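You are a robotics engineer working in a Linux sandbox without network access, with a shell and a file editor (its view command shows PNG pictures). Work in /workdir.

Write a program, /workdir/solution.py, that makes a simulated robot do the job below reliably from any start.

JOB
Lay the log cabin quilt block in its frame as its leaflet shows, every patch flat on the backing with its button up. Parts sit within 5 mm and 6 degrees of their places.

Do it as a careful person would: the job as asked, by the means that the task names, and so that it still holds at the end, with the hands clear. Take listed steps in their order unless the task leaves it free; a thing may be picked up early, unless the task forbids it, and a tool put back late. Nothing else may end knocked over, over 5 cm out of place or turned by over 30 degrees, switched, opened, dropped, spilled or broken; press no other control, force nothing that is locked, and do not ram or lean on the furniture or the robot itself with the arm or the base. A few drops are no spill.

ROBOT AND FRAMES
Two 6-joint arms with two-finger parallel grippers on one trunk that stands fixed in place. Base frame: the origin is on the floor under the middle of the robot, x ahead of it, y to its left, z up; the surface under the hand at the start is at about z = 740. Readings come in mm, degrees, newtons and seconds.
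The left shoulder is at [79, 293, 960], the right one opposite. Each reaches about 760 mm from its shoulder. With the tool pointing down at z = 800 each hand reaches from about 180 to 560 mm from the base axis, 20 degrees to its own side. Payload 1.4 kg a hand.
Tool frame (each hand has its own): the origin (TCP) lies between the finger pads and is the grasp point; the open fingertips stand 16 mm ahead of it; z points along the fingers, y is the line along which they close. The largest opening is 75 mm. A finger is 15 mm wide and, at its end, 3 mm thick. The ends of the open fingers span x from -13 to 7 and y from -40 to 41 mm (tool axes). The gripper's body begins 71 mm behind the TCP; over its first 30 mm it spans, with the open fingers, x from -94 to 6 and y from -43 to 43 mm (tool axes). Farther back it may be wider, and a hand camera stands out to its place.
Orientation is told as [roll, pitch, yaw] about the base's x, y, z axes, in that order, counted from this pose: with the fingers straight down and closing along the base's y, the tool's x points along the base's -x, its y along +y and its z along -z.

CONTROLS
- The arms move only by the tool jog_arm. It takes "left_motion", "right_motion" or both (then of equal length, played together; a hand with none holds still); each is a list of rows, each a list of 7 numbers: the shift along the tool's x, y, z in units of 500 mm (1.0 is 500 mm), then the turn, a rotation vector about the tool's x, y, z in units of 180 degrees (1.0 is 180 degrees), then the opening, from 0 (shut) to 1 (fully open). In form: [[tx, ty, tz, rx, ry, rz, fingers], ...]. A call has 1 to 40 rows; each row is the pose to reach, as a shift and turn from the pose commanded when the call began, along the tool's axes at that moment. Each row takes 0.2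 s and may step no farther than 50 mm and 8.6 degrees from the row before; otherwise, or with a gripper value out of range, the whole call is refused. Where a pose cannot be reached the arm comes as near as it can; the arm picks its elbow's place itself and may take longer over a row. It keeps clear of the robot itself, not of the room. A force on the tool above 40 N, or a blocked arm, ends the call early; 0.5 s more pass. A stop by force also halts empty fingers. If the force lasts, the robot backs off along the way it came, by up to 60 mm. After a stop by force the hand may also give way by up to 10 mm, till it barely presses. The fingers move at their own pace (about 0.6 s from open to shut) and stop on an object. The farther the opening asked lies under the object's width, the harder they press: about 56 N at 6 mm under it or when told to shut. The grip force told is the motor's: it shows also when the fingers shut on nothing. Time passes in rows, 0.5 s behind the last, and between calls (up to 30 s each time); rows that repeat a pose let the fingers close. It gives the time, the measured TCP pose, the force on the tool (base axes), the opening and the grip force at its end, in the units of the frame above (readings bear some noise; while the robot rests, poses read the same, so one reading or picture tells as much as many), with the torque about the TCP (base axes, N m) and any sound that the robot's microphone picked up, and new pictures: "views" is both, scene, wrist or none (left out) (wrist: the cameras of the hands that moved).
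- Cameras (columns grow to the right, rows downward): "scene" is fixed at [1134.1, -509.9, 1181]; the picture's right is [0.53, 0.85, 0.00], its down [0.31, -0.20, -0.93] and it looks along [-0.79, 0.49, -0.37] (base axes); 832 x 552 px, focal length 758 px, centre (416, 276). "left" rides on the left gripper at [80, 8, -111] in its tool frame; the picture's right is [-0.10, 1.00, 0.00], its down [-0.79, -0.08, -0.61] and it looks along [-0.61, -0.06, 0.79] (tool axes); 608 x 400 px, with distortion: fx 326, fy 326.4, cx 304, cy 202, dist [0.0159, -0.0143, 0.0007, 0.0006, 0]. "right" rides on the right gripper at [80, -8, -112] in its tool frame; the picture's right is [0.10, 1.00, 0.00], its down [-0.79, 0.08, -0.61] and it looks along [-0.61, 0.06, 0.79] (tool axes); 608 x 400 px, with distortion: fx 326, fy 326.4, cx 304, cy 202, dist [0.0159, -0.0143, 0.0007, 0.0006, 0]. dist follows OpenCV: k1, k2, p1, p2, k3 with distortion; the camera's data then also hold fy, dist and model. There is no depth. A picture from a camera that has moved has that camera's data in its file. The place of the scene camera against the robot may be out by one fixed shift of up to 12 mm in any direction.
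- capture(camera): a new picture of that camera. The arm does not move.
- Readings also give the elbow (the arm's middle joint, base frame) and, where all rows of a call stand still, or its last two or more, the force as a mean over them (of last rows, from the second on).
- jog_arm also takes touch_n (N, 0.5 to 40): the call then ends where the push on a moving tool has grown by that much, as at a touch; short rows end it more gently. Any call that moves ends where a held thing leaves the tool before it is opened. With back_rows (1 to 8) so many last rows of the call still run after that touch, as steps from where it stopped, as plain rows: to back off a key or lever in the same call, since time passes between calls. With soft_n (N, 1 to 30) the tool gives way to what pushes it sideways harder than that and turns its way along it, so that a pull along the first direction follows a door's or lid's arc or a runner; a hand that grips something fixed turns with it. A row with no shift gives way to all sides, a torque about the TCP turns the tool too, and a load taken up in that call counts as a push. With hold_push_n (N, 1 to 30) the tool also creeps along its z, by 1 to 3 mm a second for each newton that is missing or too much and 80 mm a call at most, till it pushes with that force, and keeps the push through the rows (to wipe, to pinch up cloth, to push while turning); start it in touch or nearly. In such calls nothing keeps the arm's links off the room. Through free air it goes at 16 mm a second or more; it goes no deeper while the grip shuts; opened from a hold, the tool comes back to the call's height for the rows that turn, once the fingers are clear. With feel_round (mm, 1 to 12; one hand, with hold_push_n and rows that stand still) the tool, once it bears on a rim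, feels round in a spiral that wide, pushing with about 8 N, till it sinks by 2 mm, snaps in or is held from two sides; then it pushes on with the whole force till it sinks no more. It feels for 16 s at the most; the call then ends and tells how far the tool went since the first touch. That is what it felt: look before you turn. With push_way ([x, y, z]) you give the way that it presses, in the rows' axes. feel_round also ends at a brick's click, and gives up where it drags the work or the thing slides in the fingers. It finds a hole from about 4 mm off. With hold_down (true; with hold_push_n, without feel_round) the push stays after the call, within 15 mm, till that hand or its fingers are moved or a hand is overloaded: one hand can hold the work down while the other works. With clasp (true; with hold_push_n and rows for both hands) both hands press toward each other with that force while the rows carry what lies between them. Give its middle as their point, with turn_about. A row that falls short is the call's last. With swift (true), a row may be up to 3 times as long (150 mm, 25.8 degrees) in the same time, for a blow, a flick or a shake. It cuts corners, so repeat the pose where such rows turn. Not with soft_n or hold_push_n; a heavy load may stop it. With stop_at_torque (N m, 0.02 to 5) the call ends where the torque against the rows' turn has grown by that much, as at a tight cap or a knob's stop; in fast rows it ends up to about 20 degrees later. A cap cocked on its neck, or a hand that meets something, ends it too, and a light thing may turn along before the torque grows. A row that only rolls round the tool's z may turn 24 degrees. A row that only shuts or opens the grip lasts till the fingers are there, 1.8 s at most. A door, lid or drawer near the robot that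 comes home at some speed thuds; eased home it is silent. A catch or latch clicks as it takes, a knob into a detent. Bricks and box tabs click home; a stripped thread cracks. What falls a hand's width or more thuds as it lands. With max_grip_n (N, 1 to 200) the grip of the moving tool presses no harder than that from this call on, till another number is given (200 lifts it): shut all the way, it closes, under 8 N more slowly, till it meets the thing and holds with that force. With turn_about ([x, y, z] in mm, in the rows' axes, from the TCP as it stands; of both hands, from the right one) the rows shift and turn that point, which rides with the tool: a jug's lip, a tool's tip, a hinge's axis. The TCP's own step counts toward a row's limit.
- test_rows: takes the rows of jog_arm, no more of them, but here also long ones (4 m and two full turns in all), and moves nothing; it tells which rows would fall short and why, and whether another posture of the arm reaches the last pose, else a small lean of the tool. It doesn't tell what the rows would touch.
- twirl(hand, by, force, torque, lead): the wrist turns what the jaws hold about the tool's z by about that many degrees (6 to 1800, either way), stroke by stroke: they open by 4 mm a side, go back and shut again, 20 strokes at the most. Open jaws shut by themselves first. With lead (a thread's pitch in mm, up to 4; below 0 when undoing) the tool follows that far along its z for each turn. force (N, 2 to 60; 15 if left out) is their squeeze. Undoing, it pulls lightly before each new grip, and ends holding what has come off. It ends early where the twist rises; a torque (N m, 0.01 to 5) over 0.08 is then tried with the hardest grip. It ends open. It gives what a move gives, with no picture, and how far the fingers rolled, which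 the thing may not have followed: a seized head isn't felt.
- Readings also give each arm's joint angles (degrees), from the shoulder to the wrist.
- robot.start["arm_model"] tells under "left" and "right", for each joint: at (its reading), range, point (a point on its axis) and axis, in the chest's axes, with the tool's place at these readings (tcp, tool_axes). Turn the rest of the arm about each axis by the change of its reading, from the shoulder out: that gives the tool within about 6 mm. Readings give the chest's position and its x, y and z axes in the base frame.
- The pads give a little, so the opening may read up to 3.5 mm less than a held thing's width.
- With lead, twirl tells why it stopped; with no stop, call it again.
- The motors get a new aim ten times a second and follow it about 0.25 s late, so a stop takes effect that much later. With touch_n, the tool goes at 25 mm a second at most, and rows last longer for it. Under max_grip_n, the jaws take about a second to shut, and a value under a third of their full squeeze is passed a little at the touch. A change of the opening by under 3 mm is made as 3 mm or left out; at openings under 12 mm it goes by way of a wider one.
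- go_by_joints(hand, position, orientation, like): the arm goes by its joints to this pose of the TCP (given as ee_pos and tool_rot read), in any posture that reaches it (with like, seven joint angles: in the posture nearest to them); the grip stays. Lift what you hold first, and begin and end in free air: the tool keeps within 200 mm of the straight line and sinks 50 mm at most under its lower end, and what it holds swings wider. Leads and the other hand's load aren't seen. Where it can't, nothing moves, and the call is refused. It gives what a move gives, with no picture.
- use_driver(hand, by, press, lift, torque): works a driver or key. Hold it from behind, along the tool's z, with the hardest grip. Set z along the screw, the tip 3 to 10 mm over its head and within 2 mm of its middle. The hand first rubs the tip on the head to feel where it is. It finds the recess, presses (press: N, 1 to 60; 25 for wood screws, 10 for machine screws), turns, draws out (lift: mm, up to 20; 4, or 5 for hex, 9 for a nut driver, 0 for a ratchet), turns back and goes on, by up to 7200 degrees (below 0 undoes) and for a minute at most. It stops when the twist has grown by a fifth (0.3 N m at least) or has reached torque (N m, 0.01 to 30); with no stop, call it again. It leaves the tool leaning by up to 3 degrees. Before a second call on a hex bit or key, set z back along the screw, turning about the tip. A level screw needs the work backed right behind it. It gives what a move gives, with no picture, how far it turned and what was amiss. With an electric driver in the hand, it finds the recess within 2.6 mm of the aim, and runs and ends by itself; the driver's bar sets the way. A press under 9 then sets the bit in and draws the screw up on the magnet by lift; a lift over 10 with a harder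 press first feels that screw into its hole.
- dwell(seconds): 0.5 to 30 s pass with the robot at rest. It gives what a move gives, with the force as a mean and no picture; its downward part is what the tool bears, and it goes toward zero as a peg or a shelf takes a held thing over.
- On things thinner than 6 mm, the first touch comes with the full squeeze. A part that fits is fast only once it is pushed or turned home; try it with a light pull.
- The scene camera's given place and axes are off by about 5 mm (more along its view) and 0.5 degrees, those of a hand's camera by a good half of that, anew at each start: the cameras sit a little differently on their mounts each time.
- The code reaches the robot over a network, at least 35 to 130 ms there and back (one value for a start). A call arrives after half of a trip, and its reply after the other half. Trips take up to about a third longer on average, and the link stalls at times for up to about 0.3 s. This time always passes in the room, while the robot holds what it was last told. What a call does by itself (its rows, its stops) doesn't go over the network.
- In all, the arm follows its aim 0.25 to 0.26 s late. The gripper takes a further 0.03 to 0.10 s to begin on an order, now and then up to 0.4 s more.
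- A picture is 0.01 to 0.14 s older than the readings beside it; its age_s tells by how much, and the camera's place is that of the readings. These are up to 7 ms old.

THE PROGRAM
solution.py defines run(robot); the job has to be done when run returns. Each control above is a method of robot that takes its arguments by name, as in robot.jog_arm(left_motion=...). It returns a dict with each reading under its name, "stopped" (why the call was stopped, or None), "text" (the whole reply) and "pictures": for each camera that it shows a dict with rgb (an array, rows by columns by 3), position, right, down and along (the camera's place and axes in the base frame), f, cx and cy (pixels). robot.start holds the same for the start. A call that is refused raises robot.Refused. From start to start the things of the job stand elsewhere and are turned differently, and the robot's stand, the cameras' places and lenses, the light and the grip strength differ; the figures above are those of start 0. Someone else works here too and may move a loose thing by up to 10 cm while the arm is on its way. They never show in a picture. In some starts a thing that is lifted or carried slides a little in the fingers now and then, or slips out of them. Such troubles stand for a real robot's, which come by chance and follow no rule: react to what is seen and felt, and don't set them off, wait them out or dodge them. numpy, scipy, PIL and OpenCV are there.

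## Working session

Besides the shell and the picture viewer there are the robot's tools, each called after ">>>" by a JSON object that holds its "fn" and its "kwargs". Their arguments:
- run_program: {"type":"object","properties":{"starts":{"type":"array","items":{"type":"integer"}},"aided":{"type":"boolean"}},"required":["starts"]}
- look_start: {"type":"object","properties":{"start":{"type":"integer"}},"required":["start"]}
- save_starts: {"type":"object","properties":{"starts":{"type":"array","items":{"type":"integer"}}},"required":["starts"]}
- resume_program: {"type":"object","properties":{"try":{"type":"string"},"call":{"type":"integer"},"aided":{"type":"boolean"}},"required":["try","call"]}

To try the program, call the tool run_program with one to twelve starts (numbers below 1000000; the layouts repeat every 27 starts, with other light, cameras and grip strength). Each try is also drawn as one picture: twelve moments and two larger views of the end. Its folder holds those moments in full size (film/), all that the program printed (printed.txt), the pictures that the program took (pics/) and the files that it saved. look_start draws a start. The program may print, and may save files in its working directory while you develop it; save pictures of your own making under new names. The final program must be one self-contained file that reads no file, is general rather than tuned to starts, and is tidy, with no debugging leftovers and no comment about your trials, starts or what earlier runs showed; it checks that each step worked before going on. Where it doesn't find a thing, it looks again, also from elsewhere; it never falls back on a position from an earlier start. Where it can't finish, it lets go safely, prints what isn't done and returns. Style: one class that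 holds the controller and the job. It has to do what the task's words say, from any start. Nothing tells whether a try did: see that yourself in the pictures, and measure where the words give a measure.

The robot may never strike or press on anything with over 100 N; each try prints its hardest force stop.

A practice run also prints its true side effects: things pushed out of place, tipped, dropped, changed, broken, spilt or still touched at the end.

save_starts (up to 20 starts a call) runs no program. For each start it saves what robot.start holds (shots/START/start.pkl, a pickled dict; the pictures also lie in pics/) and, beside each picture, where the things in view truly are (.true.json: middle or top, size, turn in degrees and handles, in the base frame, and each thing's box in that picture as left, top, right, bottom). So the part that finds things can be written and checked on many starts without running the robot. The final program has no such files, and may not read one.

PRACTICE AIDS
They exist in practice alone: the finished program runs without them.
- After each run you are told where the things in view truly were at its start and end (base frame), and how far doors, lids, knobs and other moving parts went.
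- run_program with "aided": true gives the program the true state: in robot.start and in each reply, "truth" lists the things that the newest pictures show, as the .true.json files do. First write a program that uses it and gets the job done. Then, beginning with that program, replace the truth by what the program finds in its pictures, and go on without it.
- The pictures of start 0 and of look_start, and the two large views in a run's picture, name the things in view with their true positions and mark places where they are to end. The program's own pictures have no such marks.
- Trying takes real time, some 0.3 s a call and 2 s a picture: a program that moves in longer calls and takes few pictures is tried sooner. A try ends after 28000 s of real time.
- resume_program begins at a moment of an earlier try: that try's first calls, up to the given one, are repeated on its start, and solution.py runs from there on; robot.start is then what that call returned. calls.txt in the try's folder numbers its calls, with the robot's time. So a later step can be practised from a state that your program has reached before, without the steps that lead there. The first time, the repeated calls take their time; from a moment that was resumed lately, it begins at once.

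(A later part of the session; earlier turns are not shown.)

```bash
cd /workdir && wc -l dev/part*.py && cat dev/part1.py | cut -c1-200 | grep -v '^    "[A-Za-z0-9+/=]\{80,\}' | head -700
```

```text
  569 dev/part1.py
  290 dev/part2.py
  426 dev/part3.py
 1285 total
"""Lay the log cabin quilt block in its frame.

The hand cameras find each patch by its print and the frame by its rim. The frame is drawn within reach, and the
patches are carried by their buttons and laid in the leaflet's order, each one checked before the next.

Poses are 4 x 4 matrices in mm. A patch's origin is the middle of its top face, with x along its length. The frame's
origin is the middle of its backing.
"""
import base64
from types import SimpleNamespace as Record

import cv2
import numpy as np
from numpy.linalg import inv, norm
from scipy.spatial.transform import Rotation

# The block in the leaflet's order: name, length, column, row and turn of each patch.
BLOCK = [("red", 30, 0, 0, 0), ("yellow", 30, 0, 1, 0), ("white", 60, 1, 0.5, 90), ("teal", 60, 0.5, -1, 0),
         ("blue", 90, -1, 0, 90), ("pink", 90, 0, 2, 0), ("cream", 120, 2, 0.5, 90), ("green", 120, 0.5, -2, 0),
         ("purple", 150, -2, 0, 90)]
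TABLE = 740.0
PITCH, WIDTH, THICK = 30.0, 29.5, 13.0
BUTTON_RADIUS, BUTTON_HEIGHT = 7.3, 13.0
BACKING, RIM_TOP, RIM_IN, RIM_OUT = 8.2, 9.7, 75.5, 89.5
LEAFLET_HALF, LEAFLET_DEPTH, LEAFLET_HEIGHT, LEAFLET_SLOPE = 212.0, 193.0, 265.0, np.radians(60)

# Outline of the two shut fingers as a hand camera sees it, in tool axes.
FINGERS = np.array([
    [(-42.7, -2.1, -29.8), (-4.7, 0.0, 11.1), (8.5, -1.4, 16.3), (6.3, -8.3, -11.9), (6.2, -24.2, -49.3),
     (6.3, -24.3, -59.9)],
    [(-43.6, 0.7, -28.3), (-6.6, -1.6, 14.6), (7.3, -0.4, 18.8), (7.4, 5.6, -12.7), (8.5, 21.6, -52.9),
     (9.0, 19.9, -59.2)]])
# The least doubt that one picture leaves about a pose, in mm and degrees.
BLUR, SQUARE_BLUR = np.array([0.15, 0.15, 0.5, 0.3, 0.3, 0.1]), np.array([0.3, 0.3, 2.5, 2.0, 2.0, 0.8])
LENS_GAIN, LENS_SHIFT = 1.01, (-0.5, 1.8)
# Balls that enclose the hand: middle in tool axes, and radius.
HAND_BALLS = np.array([(0, 0, 0, 22), (-15, 18, -35, 28), (-15, -18, -35, 28), (-25, 42, -88, 30), (-25, -42, -88, 30),
                       (-68, 38, -88, 30), (-68, -38, -88, 30), (-44, 0, -135, 42), (-44, 0, -190, 50),
                       (-44, 0, -240, 45), (35, 0, -125, 22), (88, 0, -120, 24)], float)
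UPPER_ARM, FOREARM, WRIST_LINK, WRIST = 264.0, 252.2, 73.8, (-44.0, 0.0, -166.6)
FULL_OPENING, BUTTON_OPENING = 75.0, 24.0
HOVER, PRESS, CARRYING_HEIGHT = 54.0, 8.0, TABLE + 84
MAP_CORNER, MAP_CELL, MAP_SHAPE = np.array([100.0, -600.0]), 4.0, (300, 200)


def planar(x=0.0, y=0.0, z=0.0, yaw=0.0):
    """The level pose at this place, turned by yaw degrees."""
    cos, sin = np.cos(np.radians(yaw)), np.sin(np.radians(yaw))
    return np.array([[cos, -sin, 0, x], [sin, cos, 0, y], [0, 0, 1, z], [0, 0, 0, 1.0]])


def rigid(rotation, place):
    """The poses with these rotation matrices and places."""
    pose = np.zeros(np.broadcast_shapes(np.shape(rotation)[:-2], np.shape(place)[:-1]) + (4, 4))
    pose[..., :3, :3], pose[..., :3, 3], pose[..., 3, 3] = rotation, place, 1
    return pose


def twist(step):
    """The pose for a shift in mm followed by a rotation vector in degrees."""
    return rigid(Rotation.from_rotvec(step[3:], degrees=True).as_matrix(), step[:3])


def untwist(pose):
    return np.r_[pose[:3, 3], Rotation.from_matrix(pose[:3, :3]).as_rotvec(degrees=True)]


def carry(pose, points):
    return np.asarray(points) @ pose[:3, :3].T + pose[:3, 3]


def heading(pose):
    return np.degrees(np.arctan2(pose[1, 0], pose[0, 0]))


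def wrap(angle, period=360.0):
    return (angle + period / 2) % period - period / 2


def level(pose, z):
    return planar(pose[0, 3], pose[1, 3], z, heading(pose))


def raised(pose, height):
    return planar(z=height) @ pose


def tool_poses(places, yaws, tilts):
    """Tool poses whose fingers point down, lean away from their camera by tilt and are turned by yaw."""
    yaws, tilts = np.broadcast_arrays(yaws, tilts)
    angles = np.column_stack([0 * yaws.ravel(), -tilts.ravel(), yaws.ravel()])
    turns = Rotation.from_euler("xyz", angles, degrees=True).as_matrix().reshape(yaws.shape + (3, 3))
    return rigid(turns * (-1, 1, -1), places)


def gap(pose, other):
    """How far two poses are apart, in mm and in degrees."""
    step = untwist(inv(pose) @ other)
    return norm(step[:3]), norm(step[3:])


def corners(half_x, half_y, z=0.0):
    return np.array([(half_x, half_y, z), (-half_x, half_y, z), (-half_x, -half_y, z), (half_x, -half_y, z)])


def lattice(half_x, half_y, step=1.0):
    """Points that cover a rectangle about the origin like the pixels of a picture."""
    x, y = np.meshgrid(np.arange(step / 2 - half_x, half_x, step), np.arange(step / 2 - half_y, half_y, step))
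    return np.dstack([x, y, 0 * x])


def blur(image, sigma, seen=None):
    """A Gaussian blur, over the seen pixels alone where they are given."""
    if seen is None:
        return cv2.GaussianBlur(image, (0, 0), sigma)
    return blur(image * seen[..., None], sigma) / (blur(seen, sigma)[..., None] + 1e-4)


def contrast(image, seen, sigma, wide=4):
    """The pattern of a picture, freed from its lighting."""
    mean = blur(image, wide, seen)
    return (blur(image, sigma, seen) - mean) / (mean.mean(2, keepdims=True) + 0.1) * seen[..., None]


def chroma(rgb):
    logs = np.log(np.maximum(rgb, 0) + 0.05)
    return logs - logs.mean(-1, keepdims=True)


def decode(text):
    data = np.frombuffer(base64.b64decode(text), np.uint8)
    return cv2.imdecode(data, cv2.IMREAD_COLOR)[..., ::-1].astype(np.float32)


class QuiltLayer:
    """The controller of the two arms and the job that they do."""

    def __init__(self, robot):
        self.robot = robot
        self.hands = [self.make_hand(name, side) for name, side in (("right", -1), ("left", 1))]
        prints, ends = decode(PRINTS) / 136, np.cumsum([entry[1] for entry in BLOCK])
        self.patches = [
            Record(name=name, length=length, half=(length - PITCH + WIDTH) / 2, print=prints[:, end - length:end],
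                   period=90 if length == PITCH else 180, cell=planar(column * PITCH, row * PITCH, THICK, turn),
                   blur=SQUARE_BLUR if length == PITCH else BLUR, pose=None, seen=None, in_frame=None)
            for (name, length, column, row, turn), end in zip(BLOCK, ends)]
        self.frame = Record(name="frame", period=90, blur=BLUR, pose=None, seen=None)
        self.leaflet_face = decode(LEAFLET).mean(2)
        self.leaflet = None
        self.lost = None
        self.bare = np.zeros(MAP_SHAPE, np.uint8)

    def make_hand(self, name, side):
        start = self.robot.start
        hand = Record(name=name, side=side, base=np.array(start["chest position"]) + (60, 300 * side, 0),
                      error=np.zeros(3), doubt=np.diag([5.0, 2.5, 2.5]) ** 2, white=np.ones(3), load=None,
                      grip=None, origin=None, looked=None, parked=False)
        self.read(hand, start)
        hand.command, hand.asked = hand.reading, hand.opening
        hand.mount = inv(hand.reading) @ self.camera_pose(start["pictures"][name])
        return hand

    @staticmethod
    def read(hand, reply):
        turn = Rotation.from_euler("xyz", reply[hand.name + "_tool_rot"], degrees=True).as_matrix()
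        hand.reading = rigid(turn * (-1, 1, -1), reply[hand.name + "_ee_pos"])
        hand.opening = reply[hand.name + "_opening"]

    # ---- Cameras

    @staticmethod
    def camera_pose(picture):
        axes = np.column_stack([picture["right"], picture["down"], picture["along"]])
        return rigid(Rotation.from_matrix(axes).as_matrix(), picture["position"])

    @staticmethod
    def arm_axes(hand, pose):
        """The level axes along and across the plane in which the arm stands for this tool pose."""
        wrist = carry(pose, WRIST) - hand.base
        return planar(yaw=np.degrees(np.arctan2(wrist[1], wrist[0])))[:3, :2]

    def corrected(self, hand, pose, sign=1):
        """The true tool pose for a reading, or with sign -1 the reading for a true pose.

        The hand's error holds its height and its two leans. Place and heading are taken as read.
        """
        lean = Rotation.from_rotvec(self.arm_axes(hand, pose) @ hand.error[1:] * sign, degrees=True)
        return rigid(lean.as_matrix() @ pose[:3, :3], pose[:3, 3] + (0, 0, sign * hand.error[0]))

    def true_pose(self, hand):
        return self.corrected(hand, hand.reading)

    def make_view(self, picture, hand=None):
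        focal = np.array([picture["f"], picture.get("fy", picture["f"])], float)
        view = Record(hand=hand, raw=picture["rgb"], focal=focal, centre=np.array([picture["cx"], picture["cy"]], float),
                      dist=picture.get("dist", np.zeros(5)), camera=self.camera_pose(picture))
        if hand:
            view.focal, view.centre = view.focal * LENS_GAIN, view.centre + LENS_SHIFT
            view.reading, view.opening = hand.reading, hand.opening
        return self.develop(view)

    def develop(self, view):
        """Place the view's camera, blank the gripper and scale the colours so that the table is white."""
        hand, rgb = view.hand, blur(view.raw.astype(np.float32), 0.7)
        view.free = np.ones(rgb.shape[:2], np.uint8)
        if hand:
            view.camera = self.corrected(hand, view.reading) @ hand.mount
            for outline in self.project(view, self.finger_outline(view.opening), hand.mount):
                closed = np.vstack([outline, (outline[-1, 0], len(rgb)), (outline[0, 0], len(rgb))])
                cv2.fillPoly(view.free, [np.int32(closed)], 0)
            view.free[303:, 85:525] = 0
            view.free = cv2.erode(view.free, np.ones((7, 7), np.uint8))
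            rgb /= hand.white
        view.rgb = rgb / (np.median(rgb[::4, ::4, 1][view.free[::4, ::4] > 0]) + 1)
        return view

    @staticmethod
    def finger_outline(opening):
        return FINGERS + np.array([-0.5, 0.5])[:, None, None] * (0, opening, 0)

    @staticmethod
    def project(view, points, camera=None):
        local = carry(inv(view.camera if camera is None else camera), points)
        depth = np.maximum(local[..., 2], 1)
        x, y = local[..., 0] / depth, local[..., 1] / depth
        k1, k2, p1, p2 = view.dist[:4]
        square = np.minimum(x * x + y * y, 2)
        gain = 1 + square * (k1 + k2 * square) + 2 * np.clip(p1 * y + p2 * x, -0.1, 0.1)
        return np.stack([x * gain + p2 * square, y * gain + p1 * square], -1) * view.focal + view.centre

    @staticmethod
    def lookup(image, pixels):
        return cv2.remap(image, np.clip(pixels, -9, 9999).astype(np.float32), None, cv2.INTER_LINEAR)

    def sample(self, view, points, free=None):
        """The colours at a grid of points, and which of the points the view shows."""
        pixels = self.project(view, points)
        seen = self.lookup((view.free if free is None else free) * np.uint8(255), pixels) > 250
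        return self.lookup(view.rgb, pixels), seen.astype(np.float32)

    def without(self, view, hidden, margin=2.0):
        """The view's free pixels less the outlines of these (patch, pose) pairs."""
        free = view.free.copy()
        for patch, pose in hidden:
            half_x, half_y = patch.half + margin, WIDTH / 2 + margin
            box = carry(pose, np.vstack([corners(half_x, half_y), corners(half_x, half_y, -THICK)]))
            if carry(inv(view.camera), box)[:, 2].min() > 20:
                cv2.fillConvexPoly(free, cv2.convexHull(np.int32(self.project(view, box))), 0)
        return free

    def edge_offsets(self, field, pixels, normals, radius):
        """How far along each normal the field falls most steeply, and how steeply."""
        steps = np.arange(-radius - 1, radius + 1.01, 0.25)
        profile = self.lookup(field, pixels[:, None] + steps[:, None] * normals[:, None])
        fall = -cv2.GaussianBlur(np.gradient(profile, 0.25, axis=1), (9, 1), 2)[:, 3:-3]
        best = fall.argmax(1)
        return steps[3:-3][best], fall.max(1) * (best > 0) * (best < fall.shape[1] - 1)

    def calibrate(self, hand, views):
        """Find the camera's colour cast from the table, and its true place on the gripper from the fingers."""
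        ground = carry(planar(420, -70, TABLE), lattice(220, 220, 8))
        colours = [self.lookup(view.raw, self.project(view, ground))[self.sample(view, ground)[1] > 0] for view in views]
        white = np.median(np.vstack(colours), 0)
        hand.white = np.float32(white / white[1])
        fields = [-np.log(blur(view.raw.max(2).astype(np.float32), 0.8) + 10) for view in views]
        share, nudges = np.linspace(0.12, 0.88, 8)[:, None], [twist(step) for step in np.eye(6) * 0.01]
        spread, change = np.array([2, 2, 3, 0.25, 0.25, 0.25]), np.zeros(6)
        for radius in (22, 14, 8, 5, 3, 3, 3):
            mount, rows, misses = hand.mount @ twist(change), [], []
            for view, field in zip(views, fields):
                outline = self.finger_outline(view.opening)
                points = (outline[:, :-1, None] * (1 - share) + outline[:, 1:, None] * share).reshape(-1, 3)
                along = np.diff(self.project(view, outline, mount), axis=1) * np.array([-1, 1])[:, None, None]
                normals = np.repeat((along[..., ::-1] * (1, -1) / norm(along, axis=2, keepdims=True)), 8, 1)
                normals, pixels = normals.reshape(-1, 2), self.project(view, points, mount)
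                miss, fall = self.edge_offsets(field, pixels, normals, radius)
                slopes = [((self.project(view, points, mount @ nudge) - pixels) * normals).sum(1) for nudge in nudges]
                rows.append(np.column_stack(slopes)[fall > 0.08] / 0.01)
                misses.append(miss[fall > 0.08])
            rows, misses, step = np.vstack(rows), np.concatenate(misses), np.zeros(6)
            for _ in range(6):
                weighed = rows.T / np.hypot(1, (misses - rows @ step) / 0.7) / len(views)
                step = np.linalg.solve(weighed @ rows + np.diag(spread ** -2), weighed @ misses - change / spread ** 2)
            change += step
        hand.mount = hand.mount @ twist(change)

    # ---- Measuring poses

    @staticmethod
    def appearance(patch, eye, alone):
        """How the patch looks from eye, drawn in the plane of its top, and which of that drawing can be trusted."""
        margin = 14
        points = lattice(patch.length / 2 + margin, PITCH / 2 + margin)[..., :2]
        slant = (points - eye[:2]) / max(eye[2], 30)
        layers = [(np.array([patch.half, WIDTH / 2]) - abs(points + slant * depth)).min(2)
                  for depth in (0, 1, 4, 8, THICK - 1)]
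        solid = np.max(layers[1:], 0) - 0.15
        top = np.minimum(layers[0], solid)
        button = BUTTON_RADIUS - np.min([norm(points - slant * height, axis=2)
                                         for height in np.linspace(0, BUTTON_HEIGHT - 4, 5)], 0)
        image = np.ones(points.shape[:2] + (3,))
        face = cv2.copyMakeBorder(patch.print, *[margin] * 4, cv2.BORDER_REPLICATE)
< truncated lines 308-341 >
... 0.4 * coarseness + 0.3, norm(eye) / view.focal[0]
        found = self.pattern(patch, image, seen, sigma)
        wanted = self.pattern(patch, model, seen, np.hypot(sigma, 0.9 * pixel))
        agree, power = (found * wanted).sum(), (wanted ** 2).sum()
        tint = norm(chroma(image[inner].mean(0)) - chroma(model[inner].mean(0)))
        doubt = tint - 0.2 if patch.length > PITCH else 0.7 - agree / power
        item.score = agree / np.sqrt(power * (found ** 2).sum() + 1e-9) - max(0, doubt)
        gain, rays = max(agree / power, 0.3), (points[inner] - eye)[:, None]
        down, right = (-gain * slope[inner] for slope in np.gradient(wanted, axis=(0, 1)))
        shifts = np.dstack([right, down, -(right * rays[..., 0] + down * rays[..., 1]) / rays[..., 2]])
        slopes = np.dstack([shifts, np.radians(np.cross(points[inner][:, None], shifts))])
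        misses = (found - gain * wanted)[inner]
        size = (misses ** 2).mean(1, keepdims=True)
        weights = 1 / np.sqrt(15 * (size + 2 * size.mean()) / 3 + 1e-6)
        return (slopes * weights[..., None]).reshape(-1, 6), (misses * weights).ravel()

    def rim_evidence(self, view, item, coarseness):
        """The slopes and misses that tell how the frame must move for its rim to match the picture."""
        eye, points, outs, sides = carry(inv(item.pose), view.camera[:3, 3]), [], [], []
        for side in range(4):
            turn = planar(yaw=90 * side)
            for half, sign, foot in ((RIM_OUT, 1, -BACKING), (RIM_IN, -1, 0)):
                wall_shows = sign * (eye @ turn[:3, 0] - half) > 0
                along = np.arange(6 - half, half - 5, 4.0)
                points += [carry(turn, (half, y, foot if wall_shows else RIM_TOP)) for y in along]
                outs += [sign * turn[:3, 0]] * len(along)
                sides += [side % 2] * len(along)
        points, outs, sides = np.array(points), np.array(outs), np.array(sides)
        pixels = self.project(view, carry(item.pose, points))
        flow = np.dstack([self.project(view, carry(item.pose, points + step)) - pixels for step in np.eye(3)])
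        along = np.einsum("nij,nj->ni", flow, np.cross((0, 0, 1), outs))
        normals = along[:, ::-1] * (1, -1) / (norm(along, axis=1, keepdims=True) + 1e-9)
        normals *= np.sign(np.einsum("ni,nij,nj->n", normals, flow, outs))[:, None]
        radius = max(2.5, 3 * coarseness)
        ends = pixels[:, None] + np.array([-radius - 1, 0, radius + 1])[:, None] * normals[:, None]
        shown = self.lookup(item.free * np.uint8(255), ends).min(1) > 250
        misses, fall = self.edge_offsets(view.rgb[..., 0] - 1.25 * view.rgb[..., 2], pixels, normals, radius)
        used = shown & (fall > 0.03)
        close = used & (abs(misses) < 2)
        item.share = min(1.0, min((close & (sides == side)).sum() for side in (0, 1)) / 24)
        item.score = close.sum() / max(shown.sum(), 1)
        shifts = np.einsum("ni,nij->nj", normals, flow)
        weights = used / np.hypot(1.5, misses * 2 / coarseness)
        return np.hstack([shifts, np.radians(np.cross(points, shifts))]) * weights[:, None], misses * weights

    def fit(self, view, items, schedule):
        """Adjust the items' poses together with the hand's height and lean; gives the latter's change and doubt."""
        hand, size = view.hand, 3 + 6 * len(items)
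        tool = view.camera @ inv(hand.mount)
        axes, change = self.arm_axes(hand, tool), np.zeros(3)
        trial = Record(**vars(view))
        for coarseness in schedule:
            matrix, vector = np.zeros((size, size)), np.zeros(size)
            matrix[:3, :3] = inv(hand.doubt)
            vector[:3] = -matrix[:3, :3] @ change
            for index, item in enumerate(items):
                evidence = self.rim_evidence if item.thing is self.frame else self.print_evidence
                slopes, misses = evidence(trial, item, coarseness)
                damping = inv(np.eye(6) + slopes.T @ slopes * item.thing.blur ** 2)
                own, link = slice(3 + 6 * index, 9 + 6 * index), np.zeros((6, size))
                link[:, own] = np.eye(6)
                if item.thing is not hand.load:
                    arm = np.radians(np.cross(axes.T, item.pose[:3, 3] - tool[:3, 3])).T
                    link[:3, :3] = -item.pose[:3, :3].T @ np.column_stack([(0, 0, 1), arm])
                    link[3:, 1:3] = -item.pose[:3, :3].T @ axes
                matrix += link.T @ damping @ slopes.T @ slopes @ link
                vector += link.T @ damping @ slopes.T @ misses
                matrix[own, own] += np.diag(item.spread ** -2)
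                vector[own] -= untwist(inv(item.prior) @ item.pose) / item.spread ** 2
            step = np.linalg.solve(matrix, vector)
            change += step[:3]
            lean = twist(np.r_[0, 0, change[0], axes @ change[1:]])
            trial.camera = planar(*tool[:3, 3]) @ lean @ planar(*-tool[:3, 3]) @ view.camera
            for item, move in zip(items, step[3:].reshape(-1, 6)):
                item.pose = item.pose @ twist(move)
        for item in items:
            item.in_camera = inv(trial.camera) @ item.pose
        return change, inv(matrix)[:3, :3]

    @staticmethod
    def make_item(thing, pose, free, alone=True, spread=(8, 8, 0.2, 0.1, 0.1, 8)):
        return Record(thing=thing, pose=pose, prior=pose, free=free, alone=alone, spread=np.array(spread, float),
                      score=0.0, share=0.0)

    # ---- Finding things

    def match_patch(self, view, patch, guess, free, reach, steps, alone=True):
        """The best match of the patch within reach mm and so many steps of turn from the guess, and its score."""
        model, area, _ = self.appearance(patch, carry(inv(guess), view.camera[:3, 3]), alone)
        wanted = self.pattern(patch, model, area, 1.3)
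        power = (wanted ** 2).sum(2)
        best = (0.0, guess)
        turns = np.arange(-steps, steps + 1) * 250 / patch.length
        half_x, half_y = area.shape[1] / 2 + reach, area.shape[0] / 2 + reach
        pad = int(half_x * np.sin(np.radians(turns[-1])) + 1)
        image, seen = self.sample(view, carry(guess, lattice(half_x + pad, half_y + pad)), free)
        if seen.sum() < 0.25 * area.sum():
            return best
        found = np.dstack([self.pattern(patch, image, seen, 1.0), seen])
        detour = 0.03 * (lattice(reach + 0.5, reach + 0.5) ** 2).sum(2) / reach ** 2
        for turn in turns:
            rotation = cv2.getRotationMatrix2D((half_x + pad - 0.5, half_y + pad - 0.5), turn, 1)
            turned = cv2.warpAffine(found, rotation - [[0, 0, pad]] * 2, (int(2 * half_x), int(2 * half_y)))
            pattern, shown = np.ascontiguousarray(turned[..., :3]), np.ascontiguousarray(turned[..., 3])
            agree, energy, visible = (cv2.matchTemplate(*pair, cv2.TM_CCORR) for pair in (
                (pattern, wanted), ((pattern ** 2).sum(2), area), (shown, power)))
            scores = agree / np.sqrt(abs(energy * visible) + 1) * np.clip(visible / power.sum(), 0, 1) ** 0.1
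            scores = scores * (visible > 0.2 * power.sum()) - detour
            scores = cv2.resize(scores, None, fx=3, fy=3, interpolation=cv2.INTER_CUBIC)
            y, x = (np.array(np.unravel_index(scores.argmax(), scores.shape)) - 1) / 3 - reach
            if scores.max() > best[0]:
                best = (scores.max(), guess @ planar(yaw=turn) @ planar(x, y))
        return best

    def overhead(self, view, z):
        """The ground about the camera's aim seen from above at 3 mm a pixel: place, colour, pattern and cover."""
        aim = view.camera[:3, 3] + view.camera[:3, 2] * 170
        half = 3 * int(np.clip(1.3 * (view.camera[2, 3] - z), 210, 360) / 3)
        points = carry(planar(aim[0], aim[1], z), lattice(half, half))
        image, seen = self.sample(view, points)
        energy = (contrast(image, seen, 0.8, 2) ** 2).mean(2)
        image, energy, seen = (cv2.resize(layer, None, fx=1 / 3, fy=1 / 3, interpolation=cv2.INTER_AREA)
                               for layer in (image, energy, seen))
        return Record(points=points[1::3, 1::3], image=image, energy=energy, seen=np.float32(seen > 0.99))

    @staticmethod
    def box_peaks(ground, likeness, shape, turns, count):
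        """The best poses for a shape, which gives the inside and the surroundings for points in its own axes."""
        scores = []
        for turn in turns:
            kernels = shape(carry(planar(yaw=-turn), lattice(145.5, 145.5, 3)))
            x, y, width, height = cv2.boundingRect(np.uint8(kernels[1]))
            (like, shown), (near, around) = (
                [cv2.filter2D(layer, -1, np.float32(kernel[y:y + height, x:x + width] / kernel.sum()),
                              borderType=cv2.BORDER_CONSTANT) for layer in (likeness * ground.seen, ground.seen)]
                for kernel in kernels)
            scores.append((like / (shown + 0.15) - near / (around + 0.15)) * (shown > 0.25))
        best, which, peaks = np.max(scores, 0), np.argmax(scores, 0), []
        least = max(0.12, 0.5 * best.max())
        for _ in range(count):
            row, column = np.unravel_index(best.argmax(), best.shape)
            if best[row, column] > least:
                peaks.append(planar(*ground.points[row, column], turns[which[row, column]]))
            cv2.circle(best, (int(column), int(row)), 12, 0, -1)
        return peaks

    def patch_guesses(self, ground, patch):
        """Places where there is patterned cloth of the patch's colour."""
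        def shape(points):
            outside = np.maximum(abs(points[..., 0]) - patch.half, abs(points[..., 1]) - WIDTH / 2)
            return outside < 0, (outside > 6) & (outside < 14)

        shades = chroma(blur(patch.print[2:-2, 2:-2], 4)).reshape(-1, 3)
        colour = shades.mean(0)
        scatter = 1.5 * np.cov(shades.T) + np.eye(3) * (0.07 + 0.2 * norm(colour)) ** 2
        off = chroma(blur(ground.image, 1.3, ground.seen)) - colour
        tint = np.exp(-(off @ inv(scatter) * off).sum(2) / 2)
        pattern = np.clip(np.sqrt(blur(ground.energy, 0.6)) / 0.035 - 0.35 + 2.5 * norm(colour), 0, 1)
        turns = np.arange(0, patch.period, max(12, 1350 // patch.length))
        peaks = self.box_peaks(ground, np.float32(tint * pattern), shape, turns, 3)
        return [level(peak, TABLE + THICK) for peak in peaks]

    def frame_guesses(self, ground):
        """Places where there is a square ring of wood."""
        def shape(points):
            off = abs(abs(points[..., :2]).max(2) - (RIM_IN + RIM_OUT) / 2)
            return off < 6, (off > 14) & (off < 20)

        tint = norm(chroma(ground.image) - chroma(np.array([1.0, 0.73, 0.47])), axis=2) / 0.25
        peaks = self.box_peaks(ground, np.float32(np.exp(-tint ** 2 / 2)), shape, np.arange(0, 90, 4), 2)
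        return [level(peak, TABLE + BACKING) for peak in peaks]

    def confirm(self, view, item):
        """Fit one item by itself; gives it back if the picture bears it out."""
        change, _ = self.fit(view, [item], (4, 3, 2, 1.5, 1, 1) if item.thing is self.frame else (3, 2, 1, 1))
        item.prior, item.pose = level(item.pose, item.prior[2, 3]), view.camera @ item.in_camera
        plausible = change @ inv(view.hand.doubt + np.diag([4, 1, 1])) @ change < 16
        return item if item.score > 0.7 and item.share > 0.25 and plausible else None

    def search_patch(self, view, patch, free, guesses, reach=14):
        """The patch, if it lies near one of the guesses with its button in view; its print may face either way."""
        def alone(pose):
            return self.floor_under(pose) == TABLE

        def best_match(poses, reach, steps):
            return max((self.match_patch(view, patch, pose @ planar(yaw=flip), free, reach, steps, alone(pose))
                        for pose in poses for flip in range(0, 360, patch.period)),
                       key=lambda match: match[0], default=(0, None))

        score, pose = best_match(guesses, reach, 6)
        if score < 0.35:
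            return None
        item = self.make_item(patch, pose, free, alone(pose))
        self.confirm(view, item)
        # A repeating print also fits a period off; with turn and scale known, outline and button decide.
        item.pose = best_match([item.pose], max(14, patch.length // 2), 0)[1]
        item.prior = level(item.pose, item.prior[2, 3])
        button_shows = self.sample(view, carry(item.pose, lattice(8, 8, 4)), free)[1].mean() > 0.7
        return item if button_shows and self.confirm(view, item) and item.share > 0.55 else None

    def leaflet_scores(self, view, spots, cell):
        """How well the leaflet's face matches at these (x, y, yaw) of its lower edge, drawn in cells of this size."""
        face = cv2.resize(self.leaflet_face, (416 // cell, 304 // cell), interpolation=cv2.INTER_AREA)
        across, up = np.meshgrid(*((np.arange(count) + 0.5) * size / count
                                   for count, size in zip(face.shape[::-1], (416, 304))))
        flat = (across - 208 + 1j * up * np.cos(LEAFLET_SLOPE)).ravel() * np.exp(1j * np.radians(spots[:, 2:]))
        points = np.dstack([flat.real + spots[:, :1], flat.imag + spots[:, 1:2],
                            0 * flat.real + TABLE + up.ravel() * np.sin(LEAFLET_SLOPE)])
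        soft = Record(**{**vars(view), "rgb": np.log(blur(view.rgb.mean(2), 0.3 * cell) + 0.1)})
        grey, seen = (layer.reshape(-1, *face.shape) for layer in self.sample(soft, points))
        sums = 0
        for axis, both in ((1, seen[:, 1:] * seen[:, :-1]), (2, seen[:, :, 1:] * seen[:, :, :-1])):
            found, wanted = np.diff(grey, axis=axis) * both, np.diff(np.log(face), axis=axis - 1) * both
            sums = sums + np.sum([found * wanted, found ** 2, wanted ** 2], axis=(2, 3))
        return sums[0] / np.sqrt((sums[1] + 0.02) * (sums[2] + 0.02)) * seen.mean((1, 2)) ** 0.3

    def search_leaflet(self, view, near=None):
        """The leaflet's best (x, y, yaw) in this view, and its score."""
        if near is None:
            spots = np.mgrid[200:1001:28, -500:601:28, 0:360:15].reshape(3, -1).T.astype(float)
            to_camera = view.camera[:2, 3] - spots[:, :2]
            front = to_camera[:, 0] * np.sin(np.radians(spots[:, 2])) - to_camera[:, 1] * np.cos(np.radians(spots[:, 2]))
            spots = spots[front > -60]
            scores = np.concatenate([self.leaflet_scores(view, part, 32) for part in np.array_split(spots, 8)])
            spots = spots[np.argsort(-scores)[:150]]
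        else:
            spots = np.tile(near, (60, 1))
        chance = np.random.default_rng(0)
        for spread, cell, keep in ((14, 16, 40), (8, 16, 20), (5, 8, 10), (3, 8, 10), (1.5, 8, 1)):
            jitter = chance.normal(size=(10,) + spots.shape) * (1, 1, 0.4) * spread
            spots = np.vstack([spots, *(spots + jitter)])
            scores = self.leaflet_scores(view, spots, cell)
            spots = spots[np.argsort(-scores)[:keep]]
        return spots[0], scores.max()
```

```bash
cd /workdir && cat dev/part2.py
```

```text
    # ---- Keeping the map

    @staticmethod
    def uncertainty(view, sighting):
        """How far in mm a thing may seem to have moved since the sighting, a (hand, reading) pair."""
        if sighting is None or sighting[0] is not view.hand:
            return 30.0
        distance, angle = gap(sighting[1], view.reading)
        return min(30.0, 3 + 0.08 * distance + 0.15 * angle)

    def in_view(self, view, patch, pose, free):
        eye = view.camera[:3, 3] - pose[:3, 3]
        near = norm(eye) < 330 and (patch.length > PITCH or patch.in_frame is None or norm(eye[:2]) < 0.8 * eye[2])
        return near and self.sample(view, carry(pose, lattice(patch.half, WIDTH / 2, 5)), free)[1].mean() > 0.3

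    def track_load(self, view):
        """Measure how the carried patch sits in the fingers."""
        hand, patch = view.hand, view.hand.load
        tool = view.camera @ inv(hand.mount)
        spread = (2, 2, 2, 4, 4, 4) if patch.length > PITCH else (2, 2, 0.5, 0.5, 0.5, 1.5)
        guess = tool @ hand.grip
        for _ in range(2):
            item = self.make_item(patch, guess, view.free, spread=spread)
            self.fit(view, [item], (3, 2, 1.5, 1, 1))
            if item.score > 0.7 and gap(tool @ hand.grip, item.pose)[0] < 8:
                hand.grip = hand.mount @ item.in_camera
                return True
            guess = self.match_patch(view, patch, guess, view.free, 4, 5)[1]
        return False

    def track_frame(self, view, free, wanted):
        def beside_patches(pose):
            laid = [patch for patch in self.patches if patch.in_frame is not None]
            return free & self.without(view, [(patch, pose @ patch.in_frame) for patch in laid], 2.5)

        frame, item = self.frame, None
        if frame.pose is not None and self.uncertainty(view, frame.seen) < 12:
            item = self.confirm(view, self.make_item(frame, frame.pose, beside_patches(frame.pose)))
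        if wanted and not item:
            guesses = self.frame_guesses(self.overhead(view, TABLE + BACKING))
            if frame.pose is not None:
                turns = [90 * round((heading(frame.pose) - heading(guess)) / 90) for guess in guesses]
                guesses = [guess @ planar(yaw=turn) for guess, turn in zip(guesses, turns)] + [frame.pose]
            items = [self.confirm(view, self.make_item(frame, guess, beside_patches(guess))) for guess in guesses]
            item = max(filter(None, items), key=lambda item: item.score * item.share, default=None)
        if item:
            item.free = beside_patches(item.pose)
        return item

    def track_patch(self, view, patch, guess, free, reach, alone):
        score, pose = self.match_patch(view, patch, guess, free, int(reach), 2, alone)
        item = self.make_item(patch, pose, free, alone)
        item.prior = level(pose, patch.pose[2, 3])
        return self.confirm(view, item) if score > 0.3 else None

    def observe(self, view, wanted=()):
        """Bring the map up to date from a view, searching all of it for the wanted things; gives the things seen."""
        hand, frame = view.hand, self.frame
        drift = (self.uncertainty(view, hand.looked) - 2) / 28
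        hand.doubt = hand.doubt + np.diag(np.array([3.5, 0.8, 0.8]) ** 2) * drift
        self.develop(view)
        seen, free, items, ground = [], view.free, [], None
        if hand.load:
            seen += [hand.load] * self.track_load(view)
            free = self.without(view, [(hand.load, view.camera @ inv(hand.mount) @ hand.grip)])
        rim = self.track_frame(view, free, any(thing is frame or thing.in_frame is not None for thing in wanted))
        for patch in self.patches:
            item, reach = None, self.uncertainty(view, patch.seen)
            if patch is hand.load:
                continue
            if patch.in_frame is not None:
                if rim and self.in_view(view, patch, rim.pose @ patch.in_frame, free):
                    item = self.track_patch(view, patch, rim.pose @ patch.in_frame, free, 6, False)
            elif patch.pose is not None and self.in_view(view, patch, patch.pose, free):
                item = self.track_patch(view, patch, patch.pose, free, reach, True) if reach < 9 else None
                item = item or self.search_patch(view, patch, free, [patch.pose], max(int(reach), 12))
            if not item and any(thing is patch for thing in wanted):
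                ground = ground or self.overhead(view, TABLE + THICK / 2)
                guesses = [raised(guess, self.floor_under(guess) - TABLE) for guess in self.patch_guesses(ground, patch)]
                item = self.search_patch(view, patch, free, guesses)
            items += [item] if item else []
        items += [rim] if rim else []
        if items:
            change, hand.doubt = self.fit(view, items, (1.5, 1, 1))
            hand.error = hand.error + change
            self.develop(view)
        hand.looked = (hand, view.reading)
        for item in reversed(items):
            self.record(item.thing, level(item.pose, item.prior[2, 3]), hand.looked)
        return seen + [item.thing for item in items]

    def floor_under(self, pose):
        """The height of what a patch at this place lies on."""
        inside = self.frame.pose is not None and abs((inv(self.frame.pose) @ pose)[:2, 3]).max() < RIM_IN
        return TABLE + BACKING * inside

    def record(self, thing, pose, sighting):
        """Note a thing's pose. Patches in the frame go with it; a print seen turned round is turned in the record."""
        if thing is self.frame:
            for patch in self.patches:
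                if patch.in_frame is not None:
                    patch.pose = pose @ patch.in_frame
        else:
            if thing.pose is not None:
                turn = thing.period * round((heading(thing.pose) - heading(pose)) / thing.period)
                pose, thing.print = pose @ planar(yaw=turn), np.ascontiguousarray(np.rot90(thing.print, turn // 90))
            thing.in_frame = inv(self.frame.pose) @ pose if self.floor_under(pose) > TABLE else None
        thing.pose, thing.seen = pose, sighting

    def map_table(self, view):
        """Add the bare table that this view shows to the map."""
        rows, columns = np.indices(MAP_SHAPE)
        points = np.dstack([MAP_CORNER + np.dstack([columns, rows]) * MAP_CELL, np.full(MAP_SHAPE, TABLE)])
        image, seen = self.sample(view, points)
        plain = (norm(chroma(image), axis=2) < 0.09) & (image[..., 1] > 0.35) & (seen > 0)
        plain &= norm(points - view.camera[:3, 3], axis=2) < 520
        self.bare |= cv2.morphologyEx(np.uint8(plain), cv2.MORPH_OPEN, np.ones((3, 3), np.uint8))

    def footprint(self, thing, pose=None, margin=0.0):
        half_x, half_y = (RIM_OUT, RIM_OUT) if thing is self.frame else (thing.half, WIDTH / 2)
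        return carry(thing.pose if pose is None else pose, corners(half_x + margin, half_y + margin))[:, :2]

    @staticmethod
    def paint(image, outline, value):
        cells = np.int32(np.round((outline - MAP_CORNER) / MAP_CELL))
        return cv2.fillConvexPoly(image, cv2.convexHull(cells), value)

    @staticmethod
    def overlap(outline, other):
        hulls = [cv2.convexHull(np.float32(points)) for points in (outline, other)]
        return cv2.intersectConvexConvex(*hulls)[0] > 0

    def open_table(self):
        """The map of where things may be put or drawn, were the patches and the frame not there."""
        table = cv2.erode(cv2.morphologyEx(self.bare, cv2.MORPH_CLOSE, np.ones((5, 5), np.uint8)), np.ones((9, 9), np.uint8))
        if self.leaflet is not None:
            base = carry(self.leaflet @ planar(y=LEAFLET_DEPTH / 2), corners(LEAFLET_HALF + 25, LEAFLET_DEPTH / 2 + 25))
            self.paint(table, base[:, :2], 0)
        return table

    # ---- Moving

    def slack(self, hand, poses):
        """How far, roughly in mm, each tool pose is from a joint's end and from touching the leaflet or the trunk."""
        side, down = poses[..., :3, 0], poses[..., :3, 2]
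        wrist = poses[..., :3, :3] @ WRIST + poses[..., :3, 3] - hand.base
        radius = norm(wrist[..., :2], axis=-1)
        out, up = wrist * (1, 1, 0) / radius[..., None], np.array([0, 0, 1.0])
        pitch = np.arctan2((down * out).sum(-1), down[..., 2]) % (2 * np.pi)
        far, high = radius - 20 - WRIST_LINK * np.sin(pitch), wrist[..., 2] - WRIST_LINK * np.cos(pitch)
        span = np.hypot(far, high)
        bend = np.arccos(np.clip((span ** 2 - UPPER_ARM ** 2 - FOREARM ** 2) / (2 * UPPER_ARM * FOREARM), -1, 1))
        lift = np.arctan2(far, high) - np.arctan2(FOREARM * np.sin(bend), UPPER_ARM + FOREARM * np.cos(bend))
        unrolled = np.cos(pitch)[..., None] * out - np.sin(pitch)[..., None] * up
        roll = np.arctan2((np.cross(unrolled, side) * down).sum(-1), (unrolled * side).sum(-1))
        joints = np.min([513 - span, radius - 90, 3 * (158 - np.degrees(bend)), 2 * (117 - abs(np.degrees(roll))),
                         4 * (87.5 - abs(np.degrees(pitch - lift - bend) - 13.8))], 0)

        balls = np.einsum("...ij,nj->...ni", poses[..., :3, :3], HAND_BALLS[:, :3]) + poses[..., None, :3, 3]
        trunk = np.maximum(balls[..., 0] - 125, abs(balls[..., 2] - 890) - 30) - HAND_BALLS[:, 3]
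        if self.leaflet is None:
            return np.minimum(joints, trunk.min(-1))
        elbow = hand.base + (20 + UPPER_ARM * np.sin(lift))[..., None] * out + UPPER_ARM * np.cos(lift)[..., None] * up
        forearm = balls[..., 9:10, :] + (elbow[..., None, :] - balls[..., 9:10, :]) * [[0.25], [0.5], [0.75], [1]]
        balls, radii = np.concatenate([balls, forearm], -2), np.r_[HAND_BALLS[:, 3], 42, 42, 42, 50]
        if hand.load:
            ends = carry(hand.grip, [(sign * (hand.load.half - 12), 0, -6) for sign in (-1, 1)])
            ends = np.einsum("...ij,nj->...ni", poses[..., :3, :3], ends) + poses[..., None, :3, 3]
            balls, radii = np.concatenate([balls, ends], -2), np.r_[radii, 18, 18]
        x, y, z = np.moveaxis(carry(inv(self.leaflet), balls), -1, 0)
        section = np.max([z * np.cos(LEAFLET_SLOPE) - y * np.sin(LEAFLET_SLOPE), y - LEAFLET_DEPTH, z - LEAFLET_HEIGHT], 0)
        leaflet = np.hypot(np.maximum(section, 0), np.maximum(abs(x) - LEAFLET_HALF, 0)) - radii - 15
        return np.min([joints, trunk.min(-1), leaflet.min(-1)], 0)

    @staticmethod
    def line(hand, start, end, stride=28.0):
        """Tool poses from start (left out) to end, a row apart, turning the way that the wrist can."""
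        angles = []
        for pose in (start, end):
            euler = Rotation.from_matrix(pose[:3, :3] * (-1, 1, -1)).as_euler("xyz", degrees=True)
            bearing = np.degrees(np.arctan2(pose[1, 3] - hand.base[1], pose[0, 3] - hand.base[0]))
            angles.append(np.r_[euler[:2], bearing + wrap(euler[2] - bearing)])
        shift, turn = end[:3, 3] - start[:3, 3], angles[1] - angles[0]
        count = int(max(norm(shift) / stride, norm(turn) / min(6.0, stride / 2))) + 1
        shares = np.arange(1, count + 1)[:, None] / count
        turns = Rotation.from_euler("xyz", angles[0] + shares * turn, degrees=True).as_matrix()
        return rigid(turns * (-1, 1, -1), start[:3, 3] + shares * shift)

    def jog(self, hand, poses, opening=None, **options):
        """Command these poses, one a row; raises if the arm is stopped or falls short."""
        hand.asked = hand.asked if opening is None else opening
        poses, reply = list(poses), None
        while poses:
            rows, lag = [], gap(hand.command, hand.reading)[0]
            for pose in poses[:40]:
                step = untwist(inv(hand.command) @ pose)
                if rows and norm(step[3:]) > 120:
                    break
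                rows.append([*map(float, step[:3] / 500), *map(float, step[3:] / 180), min(hand.asked / FULL_OPENING, 1.0)])
            reply = self.robot.jog_arm(**{hand.name + "_motion": rows}, **options)
            hand.command, poses = poses[len(rows) - 1], poses[len(rows):]
            self.read(hand, reply)
            if reply["stopped"] or "out of reach" in reply["text"]:
                hand.command = hand.reading
                raise RuntimeError(f"the {hand.name} arm fell short ({reply['stopped'] or 'out of reach'})")
            if gap(hand.command, hand.reading)[0] > 28 and gap(hand.command, hand.reading)[0] > lag + 2:
                raise RuntimeError(f"the {hand.name} arm is held back")
        return reply

    def set_fingers(self, hand, opening):
        self.jog(hand, [hand.command] * 4, opening)

    def snapshot(self, hand):
        return self.make_view(self.jog(hand, [hand.command], views="wrist")["pictures"][hand.name], hand)

    def look(self, hand, *wanted):
        """Take a picture and update the map; tells whether all the wanted things were seen."""
        seen = self.observe(self.snapshot(hand), [thing for thing in wanted if thing is not hand.load])
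        return all(any(thing is other for other in seen) for thing in wanted)

    def travel(self, hand, goal, opening=None):
        """Take the hand to a pose in free air, up first and round the leaflet where need be."""
        for other in self.hands:
            if other is not hand and not other.parked:
                self.park(other)
        self.route(hand, self.corrected(hand, goal, -1), opening)

    def route(self, hand, goal, opening=None):
        start = hand.command
        clear = CARRYING_HEIGHT - hand.error[0]
        first, last = (raised(pose, max(0, clear - pose[2, 3])) for pose in (start, goal))
        bearings = np.radians(np.array([-15, 15, 40, 65]) * -hand.side)
        tiers = [(clear + 10, 0)] if hand.load else [(clear + 10, 0), (930, 5), (1080, 35)]
        stops = [tool_poses((hand.base[0] + radius * np.cos(bearing), hand.base[1] + radius * np.sin(bearing), z),
                            np.degrees(bearing), tilt)
                 for z, tilt in tiers for radius in (280, 380) for bearing in bearings]
        above = raised(first, max(0, last[2, 3] - first[2, 3]))
        least = min(12, self.slack(hand, np.array([first, last])).min() - 3)
        for detours in ([[], [above]] + [[stop] for stop in stops], [[a, b] for a in stops for b in stops]):
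            routes = []
            for detour in detours:
                points = [first, *detour, last]
                legs = [self.line(hand, a, b) for a, b in zip(points, points[1:])]
                if self.slack(hand, np.concatenate(legs)).min() >= least:
                    routes.append(legs)
            if routes:
                break
        else:
            raise RuntimeError(f"there is no free way for the {hand.name} hand")
        legs = [self.line(hand, start, first, 16), [first], *min(routes, key=lambda legs: sum(len(leg) + 2 for leg in legs)),
                self.line(hand, last, goal, 16)]
        hand.parked = False
        self.jog(hand, [pose for leg in legs for pose in (*leg, leg[-1])], opening)

    def park(self, hand):
        """Put the hand high up at its own side, out of the other one's way."""
        self.route(hand, tool_poses(hand.base + (300, 40 * hand.side, 130), 8.0 * hand.side, 35.0))
        hand.parked = True

    def shift(self, hand, goal, stride=8.0):
        """Move the command by as much as the hand is off the goal, which keeps up what the soft joints need."""
        goal, offset = self.corrected(hand, goal, -1), hand.command[:3, 3] - hand.reading[:3, 3]
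        turn = goal[:3, :3] @ hand.reading[:3, :3].T @ hand.command[:3, :3]
        end = rigid(turn, goal[:3, 3] + offset * min(1, 9 / (norm(offset) + 1e-9)))
        self.jog(hand, self.line(hand, hand.command, end, stride))

    def settle(self, hand, goal, tolerance=1.0, tries=4):
        """Bring the hand to a nearby pose as exactly as the joints' friction lets it."""
        for _ in range(tries):
            distance, angle = gap(self.true_pose(hand), goal)
            if distance < tolerance and angle < 0.6 * tolerance:
                break
            self.shift(hand, goal)

    def strain(self, hand, poses, margin):
        """A cost for tool poses that grows as they near their limits, and is endless within the margin."""
        slack = self.slack(hand, poses)
        return np.where(slack > margin, np.exp(-np.maximum(slack, 0) / 25), np.inf)

    def view_from(self, hand, point, height, turn=0.0):
        """A tool pose whose camera has this point of the table in its clear field, from that height."""
        bearing = np.degrees(np.arctan2(point[1] - hand.base[1], point[0] - hand.base[0]))
        yaws, tilts = (grid.ravel() for grid in np.meshgrid(np.arange(-120, 121, 10), np.arange(-25, 41, 5)))
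        poses = tool_poses(np.zeros(3), bearing + yaws, tilts)
        rays = poses[:, :3, :3] @ (-0.4, 0, 0.92)
        poses[:, :3, 3] = (*point[:2], TABLE) + rays * height / rays[:, 2:] - poses[:, :3, :3] @ hand.mount[:3, 3]
        costs = self.strain(hand, poses, 12) + ((tilts + 15) / 30) ** 2 + ((yaws - turn) / 70) ** 2
        costs[poses[:, 2, 3] < CARRYING_HEIGHT] = np.inf
        return poses[costs.argmin()] if np.isfinite(costs.min()) else None
```

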